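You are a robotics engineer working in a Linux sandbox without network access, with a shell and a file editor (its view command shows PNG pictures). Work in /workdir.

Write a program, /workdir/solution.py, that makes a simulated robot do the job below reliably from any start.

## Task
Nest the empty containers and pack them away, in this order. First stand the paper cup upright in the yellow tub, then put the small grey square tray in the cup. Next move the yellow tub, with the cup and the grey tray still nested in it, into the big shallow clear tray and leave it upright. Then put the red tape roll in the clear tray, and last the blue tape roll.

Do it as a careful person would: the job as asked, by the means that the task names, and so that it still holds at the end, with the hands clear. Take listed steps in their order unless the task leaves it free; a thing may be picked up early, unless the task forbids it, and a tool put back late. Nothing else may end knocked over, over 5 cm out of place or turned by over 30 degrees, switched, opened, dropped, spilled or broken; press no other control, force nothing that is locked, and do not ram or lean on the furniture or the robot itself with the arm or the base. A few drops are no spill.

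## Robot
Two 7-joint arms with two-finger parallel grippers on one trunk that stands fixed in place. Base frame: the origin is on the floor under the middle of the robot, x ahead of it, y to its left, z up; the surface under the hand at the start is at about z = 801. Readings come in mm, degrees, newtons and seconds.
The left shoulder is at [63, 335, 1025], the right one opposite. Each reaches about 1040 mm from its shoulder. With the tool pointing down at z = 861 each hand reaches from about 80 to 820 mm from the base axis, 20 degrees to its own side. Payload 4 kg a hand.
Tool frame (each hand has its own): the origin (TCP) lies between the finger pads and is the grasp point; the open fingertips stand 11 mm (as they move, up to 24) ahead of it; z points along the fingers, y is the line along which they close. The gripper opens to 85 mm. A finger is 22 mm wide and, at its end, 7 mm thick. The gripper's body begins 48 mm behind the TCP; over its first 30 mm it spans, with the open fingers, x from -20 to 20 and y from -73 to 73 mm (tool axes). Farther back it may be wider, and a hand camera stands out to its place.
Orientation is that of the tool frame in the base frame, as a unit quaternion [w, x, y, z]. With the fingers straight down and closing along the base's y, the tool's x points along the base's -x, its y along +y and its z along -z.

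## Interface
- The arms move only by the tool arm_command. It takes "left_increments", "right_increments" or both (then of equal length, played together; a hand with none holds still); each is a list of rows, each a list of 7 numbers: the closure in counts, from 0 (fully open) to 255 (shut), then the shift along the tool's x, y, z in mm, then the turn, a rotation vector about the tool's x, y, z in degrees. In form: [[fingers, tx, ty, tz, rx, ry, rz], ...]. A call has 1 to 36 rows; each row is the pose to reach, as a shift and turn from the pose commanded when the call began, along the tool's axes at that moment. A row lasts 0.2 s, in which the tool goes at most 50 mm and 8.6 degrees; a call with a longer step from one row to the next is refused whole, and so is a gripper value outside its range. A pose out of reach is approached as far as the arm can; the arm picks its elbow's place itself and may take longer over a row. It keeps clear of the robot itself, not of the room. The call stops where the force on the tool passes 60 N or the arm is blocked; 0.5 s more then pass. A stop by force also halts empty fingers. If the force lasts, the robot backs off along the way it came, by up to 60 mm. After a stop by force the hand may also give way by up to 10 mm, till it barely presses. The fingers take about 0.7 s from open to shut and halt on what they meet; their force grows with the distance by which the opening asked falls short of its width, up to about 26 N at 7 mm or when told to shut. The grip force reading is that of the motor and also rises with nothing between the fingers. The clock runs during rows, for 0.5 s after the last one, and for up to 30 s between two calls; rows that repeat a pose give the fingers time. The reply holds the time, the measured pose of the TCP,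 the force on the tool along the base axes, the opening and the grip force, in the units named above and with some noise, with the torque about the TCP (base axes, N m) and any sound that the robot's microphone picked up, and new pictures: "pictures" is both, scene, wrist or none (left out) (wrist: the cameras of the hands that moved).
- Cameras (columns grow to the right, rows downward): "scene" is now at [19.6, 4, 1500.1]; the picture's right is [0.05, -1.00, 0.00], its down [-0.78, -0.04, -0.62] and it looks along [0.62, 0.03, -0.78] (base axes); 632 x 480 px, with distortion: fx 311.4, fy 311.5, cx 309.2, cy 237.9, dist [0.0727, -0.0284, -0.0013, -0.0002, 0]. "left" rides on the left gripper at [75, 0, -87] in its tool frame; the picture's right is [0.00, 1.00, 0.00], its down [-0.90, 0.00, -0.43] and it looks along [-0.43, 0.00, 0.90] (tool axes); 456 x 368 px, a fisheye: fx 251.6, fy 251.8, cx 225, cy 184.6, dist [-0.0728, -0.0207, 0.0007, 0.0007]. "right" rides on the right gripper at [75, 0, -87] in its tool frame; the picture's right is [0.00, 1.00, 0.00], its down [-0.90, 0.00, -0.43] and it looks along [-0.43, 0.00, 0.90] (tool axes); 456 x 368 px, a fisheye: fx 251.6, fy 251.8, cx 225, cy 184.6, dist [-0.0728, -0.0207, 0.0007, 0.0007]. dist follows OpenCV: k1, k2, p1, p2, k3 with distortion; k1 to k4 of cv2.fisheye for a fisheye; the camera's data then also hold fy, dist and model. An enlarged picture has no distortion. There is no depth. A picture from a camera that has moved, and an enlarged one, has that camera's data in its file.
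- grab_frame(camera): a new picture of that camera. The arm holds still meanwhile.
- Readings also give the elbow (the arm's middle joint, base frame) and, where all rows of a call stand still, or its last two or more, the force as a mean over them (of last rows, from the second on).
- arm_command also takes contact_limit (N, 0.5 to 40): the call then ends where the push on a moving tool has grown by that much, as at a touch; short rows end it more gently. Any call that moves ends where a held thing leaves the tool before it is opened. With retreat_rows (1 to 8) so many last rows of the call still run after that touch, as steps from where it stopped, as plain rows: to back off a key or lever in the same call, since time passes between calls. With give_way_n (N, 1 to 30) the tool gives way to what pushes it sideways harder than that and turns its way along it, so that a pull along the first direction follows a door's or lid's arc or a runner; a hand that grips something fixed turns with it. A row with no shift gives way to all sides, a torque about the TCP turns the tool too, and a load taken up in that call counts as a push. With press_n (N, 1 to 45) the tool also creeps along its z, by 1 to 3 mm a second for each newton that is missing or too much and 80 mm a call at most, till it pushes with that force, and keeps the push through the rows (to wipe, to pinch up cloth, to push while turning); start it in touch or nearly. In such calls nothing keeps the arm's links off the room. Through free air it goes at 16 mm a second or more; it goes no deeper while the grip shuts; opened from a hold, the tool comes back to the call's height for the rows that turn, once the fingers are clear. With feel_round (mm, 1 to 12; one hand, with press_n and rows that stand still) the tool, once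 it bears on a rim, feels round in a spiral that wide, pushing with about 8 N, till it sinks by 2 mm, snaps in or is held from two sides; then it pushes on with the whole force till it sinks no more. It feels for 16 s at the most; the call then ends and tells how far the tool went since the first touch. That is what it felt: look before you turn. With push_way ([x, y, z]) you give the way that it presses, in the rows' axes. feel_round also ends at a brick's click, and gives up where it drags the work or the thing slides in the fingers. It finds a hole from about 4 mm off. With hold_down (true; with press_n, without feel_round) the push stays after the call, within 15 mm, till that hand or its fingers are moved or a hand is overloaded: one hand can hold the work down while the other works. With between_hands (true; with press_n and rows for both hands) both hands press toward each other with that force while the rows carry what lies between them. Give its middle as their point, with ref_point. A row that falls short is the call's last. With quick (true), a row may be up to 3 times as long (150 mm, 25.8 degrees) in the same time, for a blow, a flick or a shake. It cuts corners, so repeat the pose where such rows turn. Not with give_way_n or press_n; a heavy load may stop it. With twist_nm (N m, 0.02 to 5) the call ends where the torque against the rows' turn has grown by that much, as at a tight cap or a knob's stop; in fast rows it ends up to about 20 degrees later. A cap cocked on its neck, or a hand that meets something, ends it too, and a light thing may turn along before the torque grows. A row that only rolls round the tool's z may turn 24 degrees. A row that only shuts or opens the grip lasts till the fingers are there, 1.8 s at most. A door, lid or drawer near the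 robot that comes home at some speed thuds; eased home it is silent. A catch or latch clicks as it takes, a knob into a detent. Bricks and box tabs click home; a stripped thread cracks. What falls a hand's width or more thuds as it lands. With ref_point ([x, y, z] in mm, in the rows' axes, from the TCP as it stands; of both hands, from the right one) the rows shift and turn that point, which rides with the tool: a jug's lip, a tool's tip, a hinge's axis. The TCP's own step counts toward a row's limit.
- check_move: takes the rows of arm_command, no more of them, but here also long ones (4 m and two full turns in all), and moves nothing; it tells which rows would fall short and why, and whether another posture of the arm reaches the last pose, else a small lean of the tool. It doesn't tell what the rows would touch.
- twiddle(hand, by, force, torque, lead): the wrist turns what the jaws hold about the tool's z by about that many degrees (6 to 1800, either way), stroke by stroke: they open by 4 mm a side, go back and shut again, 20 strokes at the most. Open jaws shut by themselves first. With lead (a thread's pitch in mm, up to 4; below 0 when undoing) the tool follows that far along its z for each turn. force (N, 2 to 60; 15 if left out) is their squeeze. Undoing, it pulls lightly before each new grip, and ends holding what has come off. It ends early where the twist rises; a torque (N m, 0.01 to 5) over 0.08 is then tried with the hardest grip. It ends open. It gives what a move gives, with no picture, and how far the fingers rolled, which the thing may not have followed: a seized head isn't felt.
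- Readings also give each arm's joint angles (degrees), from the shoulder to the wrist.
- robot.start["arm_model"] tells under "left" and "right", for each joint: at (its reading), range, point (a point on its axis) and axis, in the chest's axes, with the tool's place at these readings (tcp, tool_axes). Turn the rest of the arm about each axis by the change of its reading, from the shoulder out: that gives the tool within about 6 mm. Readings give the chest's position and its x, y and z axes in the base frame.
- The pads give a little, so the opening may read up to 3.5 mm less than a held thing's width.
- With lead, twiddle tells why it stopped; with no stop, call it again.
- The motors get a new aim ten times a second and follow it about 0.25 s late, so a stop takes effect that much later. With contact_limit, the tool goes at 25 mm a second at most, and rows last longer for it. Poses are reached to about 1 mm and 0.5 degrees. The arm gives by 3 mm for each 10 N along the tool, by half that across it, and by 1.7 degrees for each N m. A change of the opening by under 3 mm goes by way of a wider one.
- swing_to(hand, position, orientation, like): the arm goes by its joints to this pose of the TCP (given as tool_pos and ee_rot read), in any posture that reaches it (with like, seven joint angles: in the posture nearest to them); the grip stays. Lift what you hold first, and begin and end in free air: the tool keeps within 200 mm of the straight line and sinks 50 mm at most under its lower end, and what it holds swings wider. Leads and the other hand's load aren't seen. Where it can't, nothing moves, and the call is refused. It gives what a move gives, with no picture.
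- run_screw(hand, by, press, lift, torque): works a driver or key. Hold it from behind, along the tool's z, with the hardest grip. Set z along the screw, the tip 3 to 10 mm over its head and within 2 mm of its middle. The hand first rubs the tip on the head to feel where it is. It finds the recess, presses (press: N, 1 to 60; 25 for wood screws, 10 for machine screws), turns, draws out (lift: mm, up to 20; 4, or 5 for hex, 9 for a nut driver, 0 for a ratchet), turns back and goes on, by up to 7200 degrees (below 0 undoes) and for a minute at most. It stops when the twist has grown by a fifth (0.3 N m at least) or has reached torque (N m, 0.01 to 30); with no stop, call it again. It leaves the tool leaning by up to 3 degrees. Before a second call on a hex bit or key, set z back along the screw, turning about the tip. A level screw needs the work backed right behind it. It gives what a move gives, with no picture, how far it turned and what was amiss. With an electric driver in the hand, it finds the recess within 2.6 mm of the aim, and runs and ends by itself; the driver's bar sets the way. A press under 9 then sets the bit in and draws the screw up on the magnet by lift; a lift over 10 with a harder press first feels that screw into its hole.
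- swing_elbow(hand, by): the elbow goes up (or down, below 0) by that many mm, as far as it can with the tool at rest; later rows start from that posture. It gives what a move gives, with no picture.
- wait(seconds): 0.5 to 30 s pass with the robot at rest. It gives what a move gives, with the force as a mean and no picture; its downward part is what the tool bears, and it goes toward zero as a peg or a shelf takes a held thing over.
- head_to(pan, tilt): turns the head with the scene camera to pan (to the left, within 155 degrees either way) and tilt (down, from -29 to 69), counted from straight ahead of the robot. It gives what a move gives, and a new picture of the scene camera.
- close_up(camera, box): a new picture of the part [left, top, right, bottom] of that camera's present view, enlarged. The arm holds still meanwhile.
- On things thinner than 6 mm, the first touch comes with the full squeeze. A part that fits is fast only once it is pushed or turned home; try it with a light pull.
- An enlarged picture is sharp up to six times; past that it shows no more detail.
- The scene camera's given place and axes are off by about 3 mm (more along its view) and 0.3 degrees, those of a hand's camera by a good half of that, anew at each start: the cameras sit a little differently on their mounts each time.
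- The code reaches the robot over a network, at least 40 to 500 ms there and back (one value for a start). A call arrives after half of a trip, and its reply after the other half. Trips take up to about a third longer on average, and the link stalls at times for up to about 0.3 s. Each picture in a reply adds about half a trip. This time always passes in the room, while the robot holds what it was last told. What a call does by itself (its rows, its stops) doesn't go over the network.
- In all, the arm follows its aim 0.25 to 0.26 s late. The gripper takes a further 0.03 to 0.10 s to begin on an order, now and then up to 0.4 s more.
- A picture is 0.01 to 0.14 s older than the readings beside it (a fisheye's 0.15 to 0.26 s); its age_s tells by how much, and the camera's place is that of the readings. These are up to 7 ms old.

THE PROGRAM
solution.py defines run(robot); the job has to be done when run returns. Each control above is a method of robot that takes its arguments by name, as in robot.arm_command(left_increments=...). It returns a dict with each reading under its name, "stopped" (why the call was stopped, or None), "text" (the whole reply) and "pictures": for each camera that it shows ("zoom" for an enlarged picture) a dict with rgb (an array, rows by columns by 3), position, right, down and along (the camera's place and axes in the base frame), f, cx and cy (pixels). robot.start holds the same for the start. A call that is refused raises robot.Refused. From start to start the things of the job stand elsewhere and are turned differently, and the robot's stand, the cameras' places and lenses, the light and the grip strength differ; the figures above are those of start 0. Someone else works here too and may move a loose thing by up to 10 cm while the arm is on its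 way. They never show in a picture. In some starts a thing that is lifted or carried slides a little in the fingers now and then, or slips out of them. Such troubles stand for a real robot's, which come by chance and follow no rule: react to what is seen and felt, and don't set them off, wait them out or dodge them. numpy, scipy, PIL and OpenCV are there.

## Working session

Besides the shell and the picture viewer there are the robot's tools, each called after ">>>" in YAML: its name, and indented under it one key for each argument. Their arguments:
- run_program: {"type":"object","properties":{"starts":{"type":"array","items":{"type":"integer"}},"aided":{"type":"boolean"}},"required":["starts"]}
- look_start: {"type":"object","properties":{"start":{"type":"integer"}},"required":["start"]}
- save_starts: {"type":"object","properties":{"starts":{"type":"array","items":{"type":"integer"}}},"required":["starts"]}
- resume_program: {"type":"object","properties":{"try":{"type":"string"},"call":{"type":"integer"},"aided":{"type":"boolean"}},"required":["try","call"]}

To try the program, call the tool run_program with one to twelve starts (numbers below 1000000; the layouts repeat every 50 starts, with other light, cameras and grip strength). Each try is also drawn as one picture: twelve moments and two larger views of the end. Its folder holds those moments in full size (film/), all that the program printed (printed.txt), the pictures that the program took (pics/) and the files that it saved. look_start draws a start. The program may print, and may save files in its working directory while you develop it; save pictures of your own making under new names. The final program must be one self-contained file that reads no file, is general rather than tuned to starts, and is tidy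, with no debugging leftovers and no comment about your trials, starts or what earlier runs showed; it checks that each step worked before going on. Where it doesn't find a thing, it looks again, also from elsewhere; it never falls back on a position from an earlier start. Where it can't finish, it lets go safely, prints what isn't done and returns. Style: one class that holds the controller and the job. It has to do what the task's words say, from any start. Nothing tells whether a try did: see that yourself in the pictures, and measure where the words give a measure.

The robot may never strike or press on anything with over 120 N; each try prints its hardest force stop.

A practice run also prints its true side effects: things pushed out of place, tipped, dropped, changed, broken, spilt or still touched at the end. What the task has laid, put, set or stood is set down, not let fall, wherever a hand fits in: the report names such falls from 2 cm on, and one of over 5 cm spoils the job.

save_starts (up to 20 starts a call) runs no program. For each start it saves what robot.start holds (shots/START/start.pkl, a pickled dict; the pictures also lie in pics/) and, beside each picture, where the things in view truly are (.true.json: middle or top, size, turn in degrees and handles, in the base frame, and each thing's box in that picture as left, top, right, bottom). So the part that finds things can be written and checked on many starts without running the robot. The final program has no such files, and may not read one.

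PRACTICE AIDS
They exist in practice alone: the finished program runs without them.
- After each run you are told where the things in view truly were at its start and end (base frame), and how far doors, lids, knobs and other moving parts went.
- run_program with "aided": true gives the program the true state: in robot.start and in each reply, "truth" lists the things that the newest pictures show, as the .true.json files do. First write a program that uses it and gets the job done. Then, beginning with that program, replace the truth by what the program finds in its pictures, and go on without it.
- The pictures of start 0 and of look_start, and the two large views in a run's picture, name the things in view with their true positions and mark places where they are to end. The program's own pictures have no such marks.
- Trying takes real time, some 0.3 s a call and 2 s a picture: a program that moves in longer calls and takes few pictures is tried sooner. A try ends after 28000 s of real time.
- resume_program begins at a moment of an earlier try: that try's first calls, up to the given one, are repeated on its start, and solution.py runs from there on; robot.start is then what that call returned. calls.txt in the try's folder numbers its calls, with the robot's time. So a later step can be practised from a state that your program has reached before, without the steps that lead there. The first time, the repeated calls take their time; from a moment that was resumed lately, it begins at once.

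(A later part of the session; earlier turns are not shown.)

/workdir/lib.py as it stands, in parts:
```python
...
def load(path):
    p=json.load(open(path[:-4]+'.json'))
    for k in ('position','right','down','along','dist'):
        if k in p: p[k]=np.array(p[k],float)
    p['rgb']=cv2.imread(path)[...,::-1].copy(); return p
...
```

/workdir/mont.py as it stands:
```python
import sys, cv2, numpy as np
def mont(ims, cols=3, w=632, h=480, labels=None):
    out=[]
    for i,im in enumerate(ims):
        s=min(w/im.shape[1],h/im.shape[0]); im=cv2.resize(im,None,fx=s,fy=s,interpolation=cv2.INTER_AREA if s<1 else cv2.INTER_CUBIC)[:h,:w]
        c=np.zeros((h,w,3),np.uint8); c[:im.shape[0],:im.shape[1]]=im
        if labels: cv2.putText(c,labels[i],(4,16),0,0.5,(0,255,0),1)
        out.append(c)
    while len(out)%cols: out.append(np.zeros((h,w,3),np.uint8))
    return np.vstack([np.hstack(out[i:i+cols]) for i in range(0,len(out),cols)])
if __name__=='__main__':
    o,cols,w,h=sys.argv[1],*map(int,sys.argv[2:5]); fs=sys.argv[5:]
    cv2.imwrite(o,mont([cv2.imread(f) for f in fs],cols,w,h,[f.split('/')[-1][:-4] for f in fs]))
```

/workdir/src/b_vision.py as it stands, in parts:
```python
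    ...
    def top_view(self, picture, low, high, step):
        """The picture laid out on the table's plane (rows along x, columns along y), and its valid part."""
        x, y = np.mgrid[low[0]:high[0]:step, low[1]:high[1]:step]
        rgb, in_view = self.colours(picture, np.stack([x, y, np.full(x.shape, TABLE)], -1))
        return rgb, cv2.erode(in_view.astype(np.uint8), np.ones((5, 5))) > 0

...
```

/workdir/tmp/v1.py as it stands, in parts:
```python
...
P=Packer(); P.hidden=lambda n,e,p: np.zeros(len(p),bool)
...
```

View /workdir/tmp/a.png

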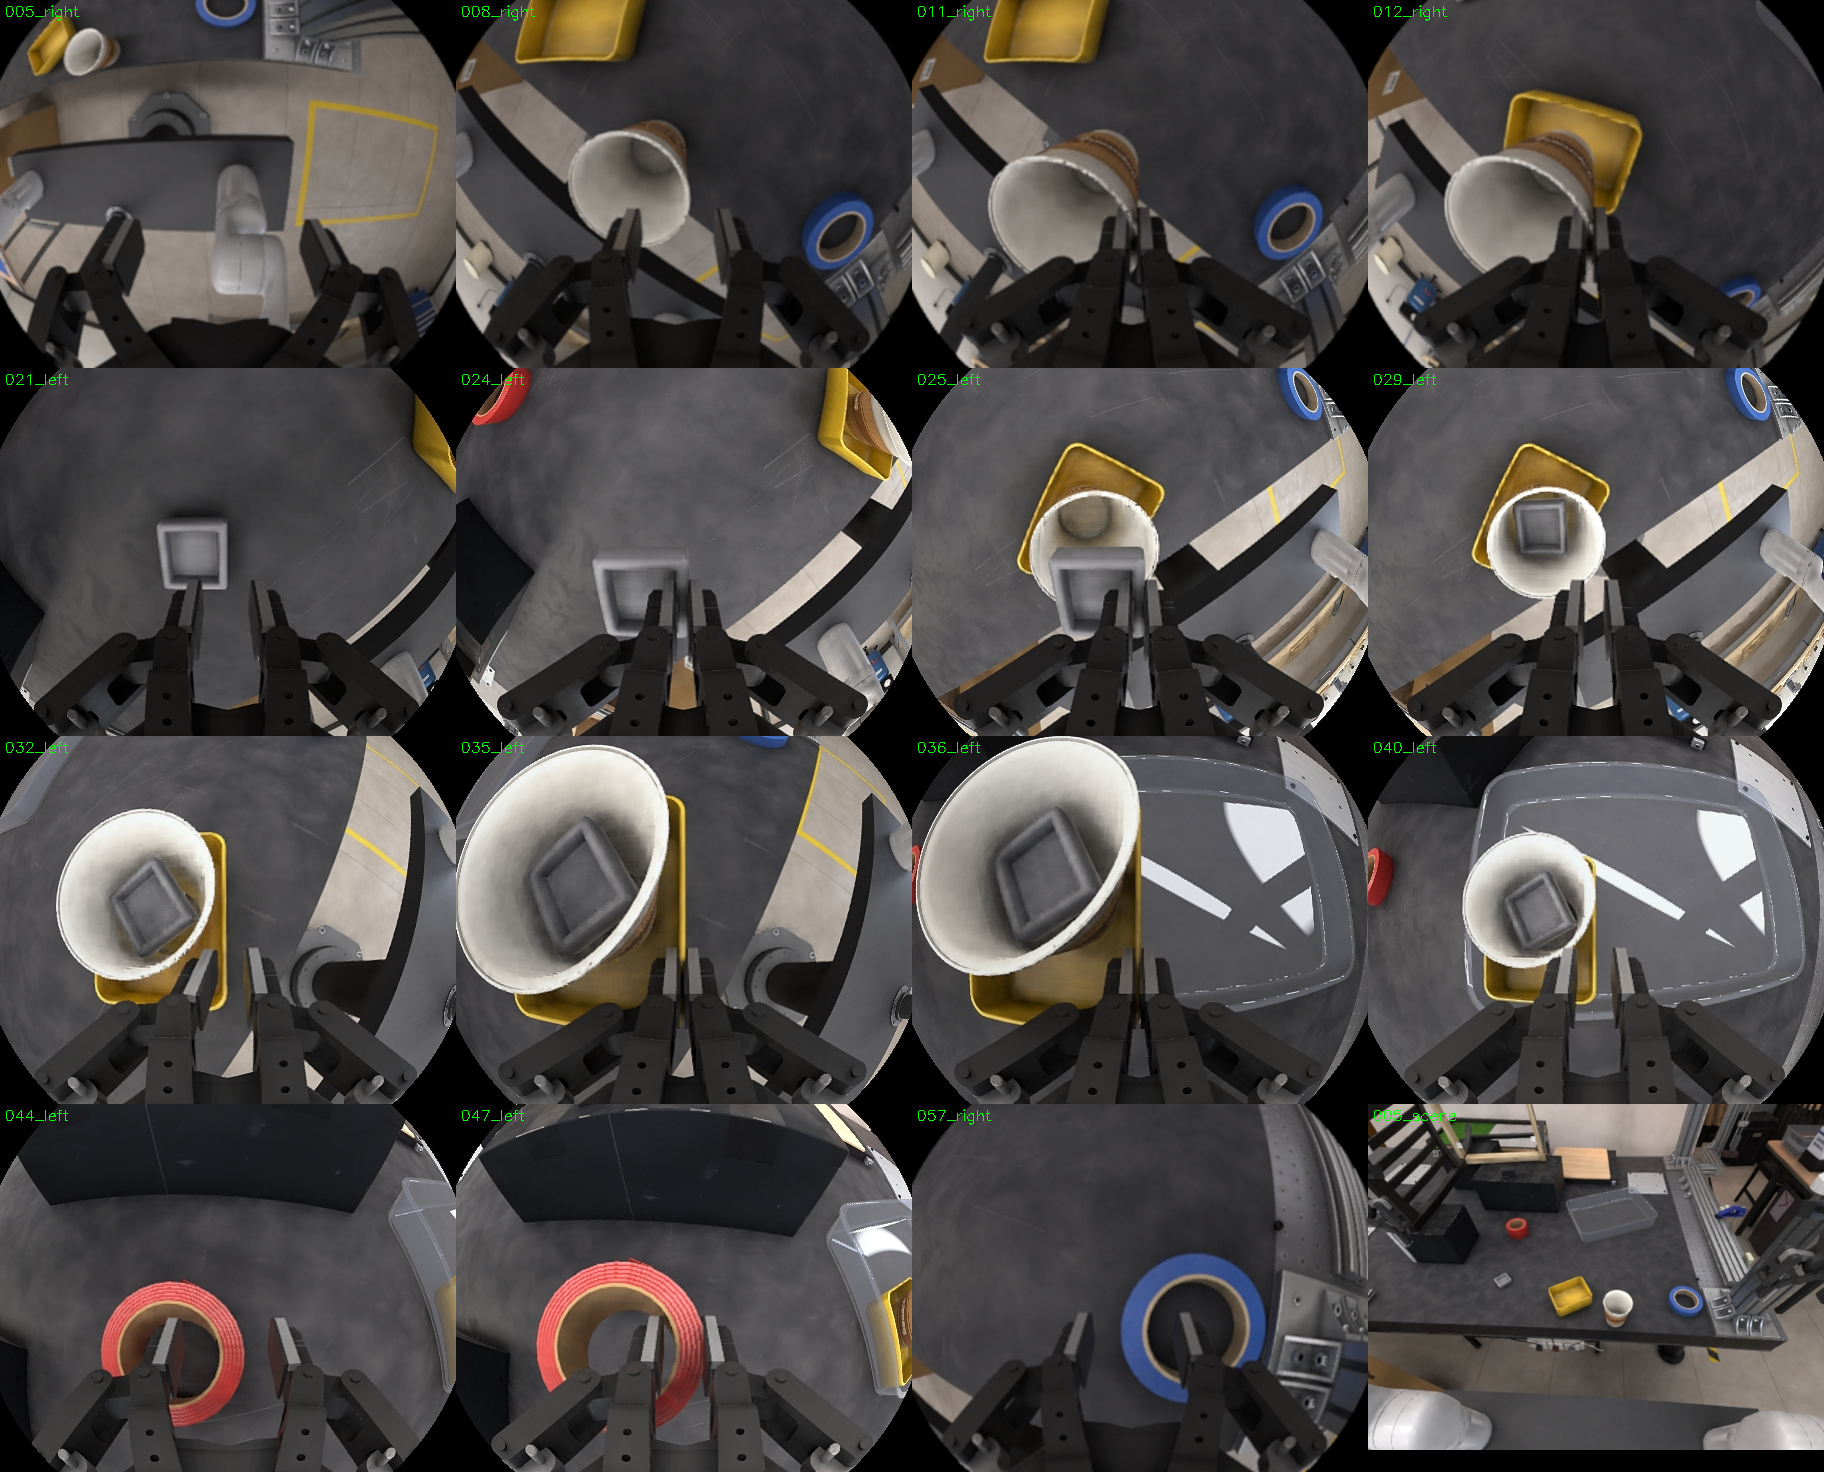

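```bash
cd /workdir && cat tmp/opt.py tmp/g.py; python3 -c "
import json
for t in json.load(open('shots/0/pics/000_scene.true.json'))['things']: print(t)
"
cat > tmp/b1.py <<'E'
exec(open('tmp/v1.py').read().split("if __name__")[0])
from mont import mont
ims=[]
for i in range(20):
    s=pickle.load(open(f'shots/{i}/start.pkl','rb')); p=s['pictures']['scene']
    th={t['name']:t for c in ('scene','left','right') for t in json.load(open(f'shots/{i}/pics/000_{c}.true.json'))['things']}
    c=np.array(th['taped riser block']['centre'][:2])-(353,1032) if 'taped riser block' in th else np.array(th['long riser block']['centre'][:2])-(763,786)
    out=[]
    for axis,(low,high) in enumerate([((120,-300),(460,500)),((560,-620),(1100,-240))]):
        rgb,v=P.top_view(p,low,high,2.0)
        g=np.median(np.log(rgb.mean(2)+8),axis=1-axis)
        f=-gaussian_filter1d(g,3,order=1); k=f.argmax(); f2=f.copy(); f2[max(k-12,0):k+12]=0
        out+= [low[axis]+2*k, round(f2.max()/f.max(),2)]
    e=p['position']; x=e[0]+(out[0]-e[0])*(e[2]-760)/(e[2]-801)
    print(i,c,out,np.array([out[0],x])-c[0],out[2]-c[1])
E
python3 tmp/b1.py
```

```text
import sys; sys.path.insert(0,'/workdir')
from lib import *
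import itertools
def seg(a,b,n,r): return np.c_[np.linspace(a,b,n),np.full(n,r)]
def grip(w):
    zt=24.3;h=w/2;S=[]
    for x in(-1,1):
        S+=[seg((11*x,h+7,zt),(11*x,h+7,zt-37),10,0),seg((7*x,h+13.3,zt-8),(7*x,h+13.3,zt-40),12,0),seg((7*x,h+14,zt-38),(7*x,h+28,zt-45),8,0),
            seg((8*x,h+26.5,zt-50),(8*x,57.5,-64.5),25,6.5),seg((12*x,h+8,zt-44),(12*x,13,-78),10,7)]
    S=np.vstack(S); return np.vstack([S,S*[1,-1,1,1]])
def cup(P):
    r=np.hypot(P[...,0],P[...,1]); z=P[...,2]; d=np.maximum((42+np.minimum(z,0)*14.5/104)-r,r-45)
    return np.where((d>0)&(z>0),np.hypot(d,z),np.maximum(d,z))
for half,other in((23,25),(25,23)):
  for lean in (0,15,30):
    for tilt in (0,10,15,20,25,30,40):
        # tray frame: centre origin; wall at y=-(half-2.5)
        Rt=Rot.from_euler('y',-lean,degrees=True).as_matrix()@np.diag([1.,-1,-1]); d=10-11*np.sin(np.radians(lean))
        best=None
        for tl in np.unique([0,lean/2,lean]):
          for sx in (0,6):
            tcp=np.array([sx,-(half-2.5),8-d])-24.3*Rt[:,2]
            G=grip(10); Gp=G[:,:3]@Rt.T+tcp
            C=np.array(list(itertools.product((-other,other),(-half,half),(-8,8))))
            R=Rot.from_euler('x',-tilt,degrees=True).as_matrix()@Rot.from_euler('y',tl,degrees=True).as_matrix()
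            g=np.array(list(itertools.product(np.arange(-6,7,1.5),np.arange(-8,12,.5),np.arange(-60,-15,1.))))
            cg=(cup(Gp@R.T+g[:,None])-G[:,3]).min(1); ct=cup(C@R.T+g[:,None]).min(1)
            ok=(cg>0.5)&(ct>0)
            if ok.any():
                i=np.argmin(np.where(ok,g[:,2],0)); 
                if best is None or g[i,2]<best[0][2]: best=(g[i],tl,sx,cg[i].round(1),ct[i].round(1),g[ct>0,2].min())
        print(half,lean,tilt,best)
import sys; sys.path.insert(0,'/workdir')
from lib import *
d='runs/004_start0/pics/'
out=[]
for f,P,q,ax,(z0,z1),(a0,a1),s in [('036',[450.2,100,1100.9],[0.525,0.757,-0.254,0.296],0,(-270,40),(-70,110),4),('043',[449.5,100,1099.3],[0.583,0.712,0.355,-0.167],1,(-120,35),(-15,75),8)]:
    p=load(d+f+'_zoom.png'); R=Rot.from_quat(q[1:]+q[:1]).as_matrix()
    zz,aa=np.meshgrid(np.arange(z0,z1,1/s),np.arange(a0,a1,1/s))
    uv=project(p,np.array(P)+zz[...,None]*R[:,2]+aa[...,None]*R[:,ax]).astype(np.float32)
    im=cv2.remap(p['rgb'][...,::-1].copy(),uv,None,cv2.INTER_CUBIC); im=np.clip((im.astype(float)-30)*2,0,255).astype(np.uint8)
    o=im.copy()
    for z in range(z0,z1,10):
        cv2.line(o,((z-z0)*s,0),((z-z0)*s,2000),(0,255,0) if z%50 else (0,0,255),1)
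    for a in range(-70,a1,10):
        cv2.line(o,(0,(a-a0)*s),(2000,(a-a0)*s),(0,255,0) if a%50 else (0,0,255),1)
    im=cv2.addWeighted(im,.7,o,.3,0)
    for z in range(z0,z1,10): cv2.putText(im,str(z),((z-z0)*s,12),0,.35,(0,255,255))
    for a in range(-70,a1,10): cv2.putText(im,str(a),(0,(a-a0)*s),0,.35,(0,255,255))
    out.append(im)
cv2.imwrite('tmp/a.png',np.vstack(out))
{'name': 'paper cup', 'centre': [391.0, -54.0, 858.0], 'size': [90.0, 88.0, 112.0], 'yaw': 94.0, 'tilt': 0, 'foot_top_z': [801.0, 914.0], 'box': [326, 258, 367, 309]}
{'name': 'count tub', 'top': [460.0, 106.0, 805.0], 'size': [124.0, 94.0], 'yaw': -61.0}
{'name': 'bracket tray', 'centre': [532.0, 377.0, 809.0], 'size': [46.0, 50.0, 16.0], 'yaw': 44.0, 'tilt': 0, 'foot_top_z': [801.0, 817.0], 'box': [175, 234, 200, 255]}
{'name': 'yellow parts tub', 'centre': [460.0, 106.0, 829.0], 'size': [130.0, 100.0, 55.0], 'yaw': -61.0, 'tilt': 0, 'foot_top_z': [801.0, 856.0], 'box': [250, 239, 310, 294]}
{'name': 'tub tray', 'top': [946.0, -34.0, 805.0], 'size': [360.0, 250.0], 'yaw': 113.0}
{'name': 'tape roll', 'centre': [820.0, 390.0, 825.0], 'size': [90.0, 86.0, 48.0], 'yaw': 71.0, 'tilt': 0, 'foot_top_z': [801.0, 849.0], 'box': [194, 162, 223, 188]}
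{'name': 'clear top tray', 'centre': [946.0, -34.0, 832.0], 'size': [370.0, 260.0, 62.0], 'yaw': 113.0, 'tilt': 0, 'foot_top_z': [801.0, 863.0], 'box': [276, 115, 385, 193]}
{'name': 'masking tape', 'centre': [472.0, -302.0, 814.0], 'size': [112.0, 112.0, 25.0], 'yaw': 129.0, 'tilt': 0, 'foot_top_z': [801.0, 826.0], 'box': [415, 252, 465, 295]}Traceback (most recent call last):
  File "/workdir/tmp/b1.py", line 7, in <module>
    c=np.array(th['taped riser block']['centre'][:2])-(353,1032) if 'taped riser block' in th else np.array(th['long riser block']['centre'][:2])-(763,786)
                                                                                                            ~~^^^^^^^^^^^^^^^^^^^^
KeyError: 'long riser block'
```

```bash
cd /workdir && cat > tmp/b1.py <<'E'
exec(open('tmp/v1.py').read().split("if __name__")[0])
from mont import mont
ims=[];C={}
for i in range(20):
    s=pickle.load(open(f'shots/{i}/start.pkl','rb')); p=s['pictures']['scene']
    out=[]
    for axis,(low,high) in enumerate([((120,-300),(460,500)),((560,-620),(1100,-240))]):
        rgb,v=P.top_view(p,low,high,2.0)
        g=np.median(np.log(rgb.mean(2)+8),axis=1-axis)
        f=-gaussian_filter1d(g,3,order=1); k=f.argmax(); f2=f.copy(); f2[max(k-12,0):k+12]=0
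        out+= [low[axis]+2*int(k), round(float(f2.max()/f.max()),2)]
    e=p['position']; x=e[0]+(out[0]-e[0])*(e[2]-745)/(e[2]-801)
    print(i,out,x); C[i]=(x,out[2])
    rgb,v=P.top_view(p,(x-100,out[2]-300),(x+1100,out[2]+1300),4.0)
    im=np.clip(rgb*1.5,0,255).astype(np.uint8)[...,::-1].copy(); im[25,:]=(0,255,0); im[:,75]=(0,255,0)
    for (cx,cy,a,b) in [(353,1032,92,100),(763,786,135,188)]:
        cv2.rectangle(im,((cy-b+300)//4,(cx-a+100)//4),((cy+b+300)//4,(cx+a+100)//4),(0,0,255))
    ims.append(im[::-1,::-1].copy())
cv2.imwrite('tmp/a.png',mont(ims,5,400,300,[str(i) for i in range(20)])); pickle.dump(C,open('tmp/corners.pkl','wb'))
E
python3 tmp/b1.py
```

```text
0 [314, 0.05, -494, 0.98] 337.5823201258761
1 [352, 0.2, -546, 0.95] 378.26344238975815
2 [178, 0.07, -488, 0.76] 190.4338172502135
3 [310, 0.05, -486, 0.88] 332.9931662870159
4 [310, 0.08, -536, 0.76] 333.17626925270963
5 [314, 0.04, -544, 0.78] 337.496
6 [358, 0.19, -422, 0.35] 383.689794778724
7 [312, 0.05, -544, 0.75] 335.07893242475865
8 [310, 0.05, -582, 0.73] 333.3877667140825
9 [308, 0.08, -592, 0.42] 331.37669764117226
10 [314, 0.06, -590, 0.8] 337.73004020677774
11 [314, 0.08, -546, 0.75] 337.85689753863767
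12 [346, 0.19, -424, 0.95] 371.53314447592066
13 [312, 0.04, -484, 0.81] 335.3993993993994
14 [272, 0.11, -488, 0.82] 291.83913599545264
15 [262, 0.05, -418, 0.15] 281.83820354109685
16 [308, 0.1, -544, 0.92] 330.7694057435314
17 [310, 0.1, -548, 0.96] 332.7127344521224
18 [308, 0.03, -534, 0.9] 331.54974874371857
19 [350, 0.38, -474, 0.15] 376.57138773760187
```

View /workdir/tmp/a.png

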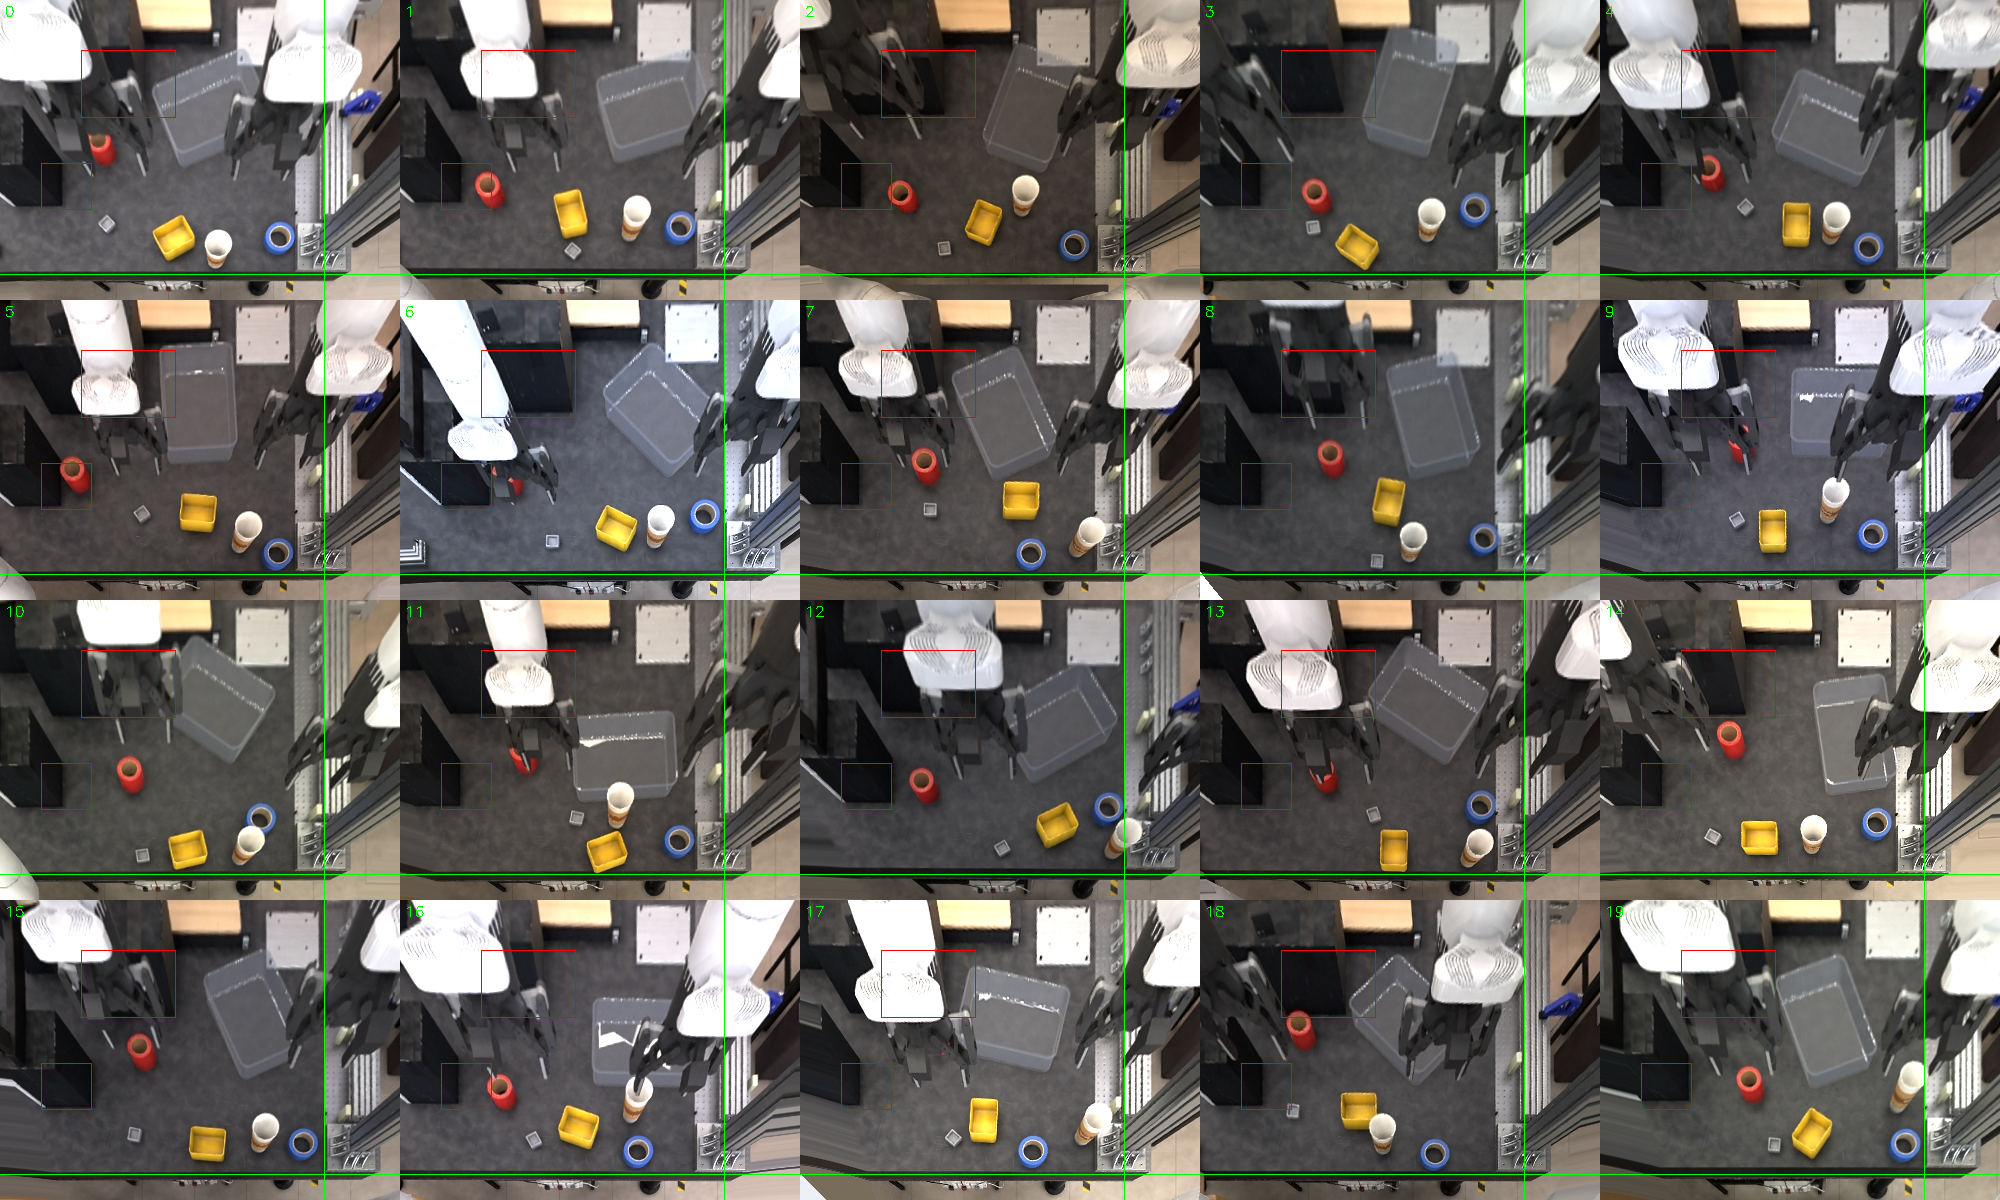

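```bash
cd /workdir && cat > tmp/b1.py <<'E'
exec(open('tmp/v1.py').read().split("if __name__")[0])
from mont import mont
ims=[];C={}
for i in range(20):
    s=pickle.load(open(f'shots/{i}/start.pkl','rb')); p=s['pictures']['scene']
    rgb,v=P.top_view(p,(120,-300),(480,500),2.0)
    g=np.median(np.log(rgb.mean(2)+8),axis=1); x=120+2*gaussian_filter1d(g,3,order=1).argmin()
    e=p['position']; x=e[0]+(x-e[0])*(e[2]-745)/(e[2]-801)
    rgb,v=P.top_view(p,(x+200,-700),(x+1000,0),2.0)
    g=np.percentile(rgb.mean(2),60,axis=0)[::-1]; r=g/np.median(g[:140]); y=-2*np.argmax(r>1.6)
    print(i,round(x),y,r[:-y//2-5].max().round(2),r[-y//2+5].round(2),s['left_joint angles'],s['right_joint angles'],s['left_tool_pos'],s['right_tool_pos']); C[i]=(x,y)
pickle.dump(C,open('tmp/corners.pkl','wb'))
E
python3 tmp/b1.py; grep -o "w [0-9.-]*" runs/00[34]*/printed.txt | sort | uniq -c | head
```

```text
0 338 -378 1.37 1.78 [32.2, 3.8, 0.4, 73.7, 0.0, 102.5, 148.3] [36.1, 8.8, -0.5, 72.8, 0.1, 98.4, 143.4] [344.1, 152.5, 1203.2] [361.2, -105.5, 1177.0]
1 378 -554 1.25 1.29 [11.0, 19.7, -27.7, 68.6, 9.0, 93.8, 143.3] [-41.2, 18.4, -80.6, 77.5, 18.3, 98.9, 144.1] [444.7, 116.6, 1134.3] [395.6, -234.2, 1167.0]
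2 190 -486 1.48 1.94 [29.5, 0.2, 1.4, 73.5, 0.0, 106.3, 151.9] [31.2, 2.1, 0.3, 80.0, 0.0, 97.9, 149.1] [327.0, 185.8, 1224.2] [339.8, -161.3, 1179.1]
3 333 -460 1.27 1.86 [-47.0, 20.2, -89.6, 74.7, 20.9, 104.1, 142.8] [32.3, 4.2, -0.4, 77.7, 0.0, 98.1, 147.4] [385.6, 250.8, 1191.4] [347.4, -144.4, 1179.5]
4 333 -536 1.35 1.89 [34.0, 7.4, -1.5, 74.3, 0.2, 98.3, 144.5] [-17.4, 13.7, -50.2, 73.5, 10.6, 97.5, 149.4] [357.1, 118.3, 1178.0] [413.4, -201.5, 1167.5]
5 337 -526 1.43 0.86 [9.5, 19.6, -28.7, 74.3, 9.2, 88.4, 143.0] [-16.3, 15.0, -50.6, 77.3, 11.5, 92.9, 147.2] [444.1, 119.0, 1104.9] [418.2, -191.2, 1140.5]
6 384 -578 1.51 1.96 [-23.7, 16.1, -58.2, 84.7, 13.6, 86.8, 145.7] [-17.0, 13.2, -48.8, 73.5, 10.0, 97.6, 150.2] [414.0, 200.1, 1104.9] [412.3, -203.5, 1168.7]
7 335 -526 1.52 0.98 [6.1, 18.5, -31.6, 72.2, 9.6, 91.9, 143.9] [-22.7, 14.2, -55.5, 79.5, 11.6, 92.2, 148.4] [440.6, 131.9, 1126.7] [411.6, -205.1, 1138.3]
8 333 -584 1.41 1.44 [31.6, 25.4, -5.8, 49.3, 2.6, 105.4, 143.8] [111.6, -25.1, 66.5, 82.8, 23.9, 106.3, 139.8] [456.4, 56.0, 1179.8] [358.4, -288.6, 1189.8]
9 331 -486 1.17 1.79 [39.1, 10.8, 1.4, 69.4, -0.3, 99.8, 142.2] [28.9, 1.4, -1.1, 77.6, 0.0, 101.0, 150.0] [365.5, 89.1, 1181.5] [335.6, -169.8, 1195.8]
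10 338 -590 1.33 1.69 [26.8, 24.3, -13.3, 55.5, 5.6, 100.7, 142.1] [104.7, -17.1, 73.4, 89.7, 16.5, 95.1, 149.5] [455.3, 61.7, 1158.2] [366.2, -277.3, 1149.3]
11 338 -548 1.23 1.56 [17.7, 22.6, -23.4, 69.2, 8.8, 89.9, 140.6] [81.6, -7.4, 47.8, 77.1, 5.7, 107.8, 147.7] [452.2, 81.8, 1104.9] [309.2, -214.4, 1229.7]
12 372 -544 1.48 1.64 [37.4, 14.8, -5.1, 62.3, 1.3, 102.9, 138.0] [113.2, -27.3, 65.7, 85.7, 25.6, 104.8, 136.8] [371.4, 59.6, 1192.6] [359.3, -286.9, 1174.6]
13 335 -488 1.48 1.52 [38.7, 7.9, 3.3, 74.8, -0.4, 97.3, 144.6] [30.1, 0.8, 1.0, 75.1, 0.0, 104.0, 150.9] [359.0, 111.7, 1172.1] [331.4, -177.4, 1212.2]
14 292 -488 1.48 2.35 [-35.3, 12.8, -66.3, 75.5, 11.9, 99.0, 151.4] [31.1, 2.7, -0.3, 79.6, 0.0, 97.7, 148.6] [396.1, 233.7, 1177.8] [342.1, -156.6, 1177.8]
15 282 -572 1.39 1.54 [-1.9, 15.2, -35.9, 72.2, 8.9, 95.3, 147.8] [32.7, 0.6, 3.7, 76.5, 0.0, 102.9, 151.0] [428.0, 168.1, 1152.6] [331.7, -177.7, 1206.2]
16 331 -400 1.41 1.08 [31.8, 6.2, -2.6, 73.6, 0.3, 100.2, 145.7] [13.3, 5.7, -22.8, 80.2, 2.2, 94.5, 144.2] [352.8, 130.8, 1189.4] [350.0, -137.9, 1159.0]
17 333 -552 1.53 1.46 [29.7, 11.8, -12.0, 72.2, 2.5, 96.3, 138.8] [-32.7, 11.7, -61.8, 76.9, 10.4, 97.3, 152.8] [367.2, 81.9, 1161.9] [396.9, -231.9, 1170.1]
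18 332 -364 1.5 2.03 [4.1, 3.5, -9.9, 76.8, 0.6, 99.8, 166.1] [39.4, 12.1, 0.1, 70.3, 0.0, 97.6, 140.7] [384.2, 252.5, 1188.8] [368.4, -75.3, 1168.1]
19 377 -596 1.44 2.26 [35.1, 10.3, -2.8, 67.9, 0.5, 101.8, 142.2] [-27.1, 13.2, -58.6, 78.3, 11.3, 94.5, 150.1] [363.2, 97.3, 1193.6] [405.5, -216.8, 1152.5]
      8 runs/003_start0/printed.txt:w 
      4 runs/003_start0/printed.txt:w 15
      1 runs/004_start0/printed.txt:w 
     17 runs/004_start0/printed.txt:w 0
      1 runs/004_start0/printed.txt:w 1
      1 runs/004_start0/printed.txt:w 110
      1 runs/004_start0/printed.txt:w 120
      1 runs/004_start0/printed.txt:w 160
      1 runs/004_start0/printed.txt:w 200
      1 runs/004_start0/printed.txt:w 230
```

```bash
cd /workdir && cp solution.py tmp/phys_test.py && cat > solution.py <<'E'
import numpy as np, pickle
def run(robot):
    for h,p,j in(('left',(330,450,1190),[-24,-2,0,80,0,100,24]),('right',(240,-300,1200),[9,-16,0,90,0,105,-9])):
        try:
            r=robot.swing_to(hand=h,position=list(p),orientation=[0,1,0,0],like=j)
            print(h,r[h+'_tool_pos'],r[h+'_joint angles'],r[h+'_elbow'],r['stopped'],r['time_s'])
        except robot.Refused as e: print('refused',e)
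    r=robot.head_to(pan=0,tilt=50)
    r['start']=robot.start
    pickle.dump(r,open('park.pkl','wb'))
    r=robot.arm_command(left_increments=[[255,0,0,0,0,0,0]],right_increments=[[255,0,0,0,0,0,0]])
    print(r['left_gripper_width'],r['right_gripper_width'],r['left_grasp_force'],r['right_grasp_force'])
E
```

```text
(no output)
```

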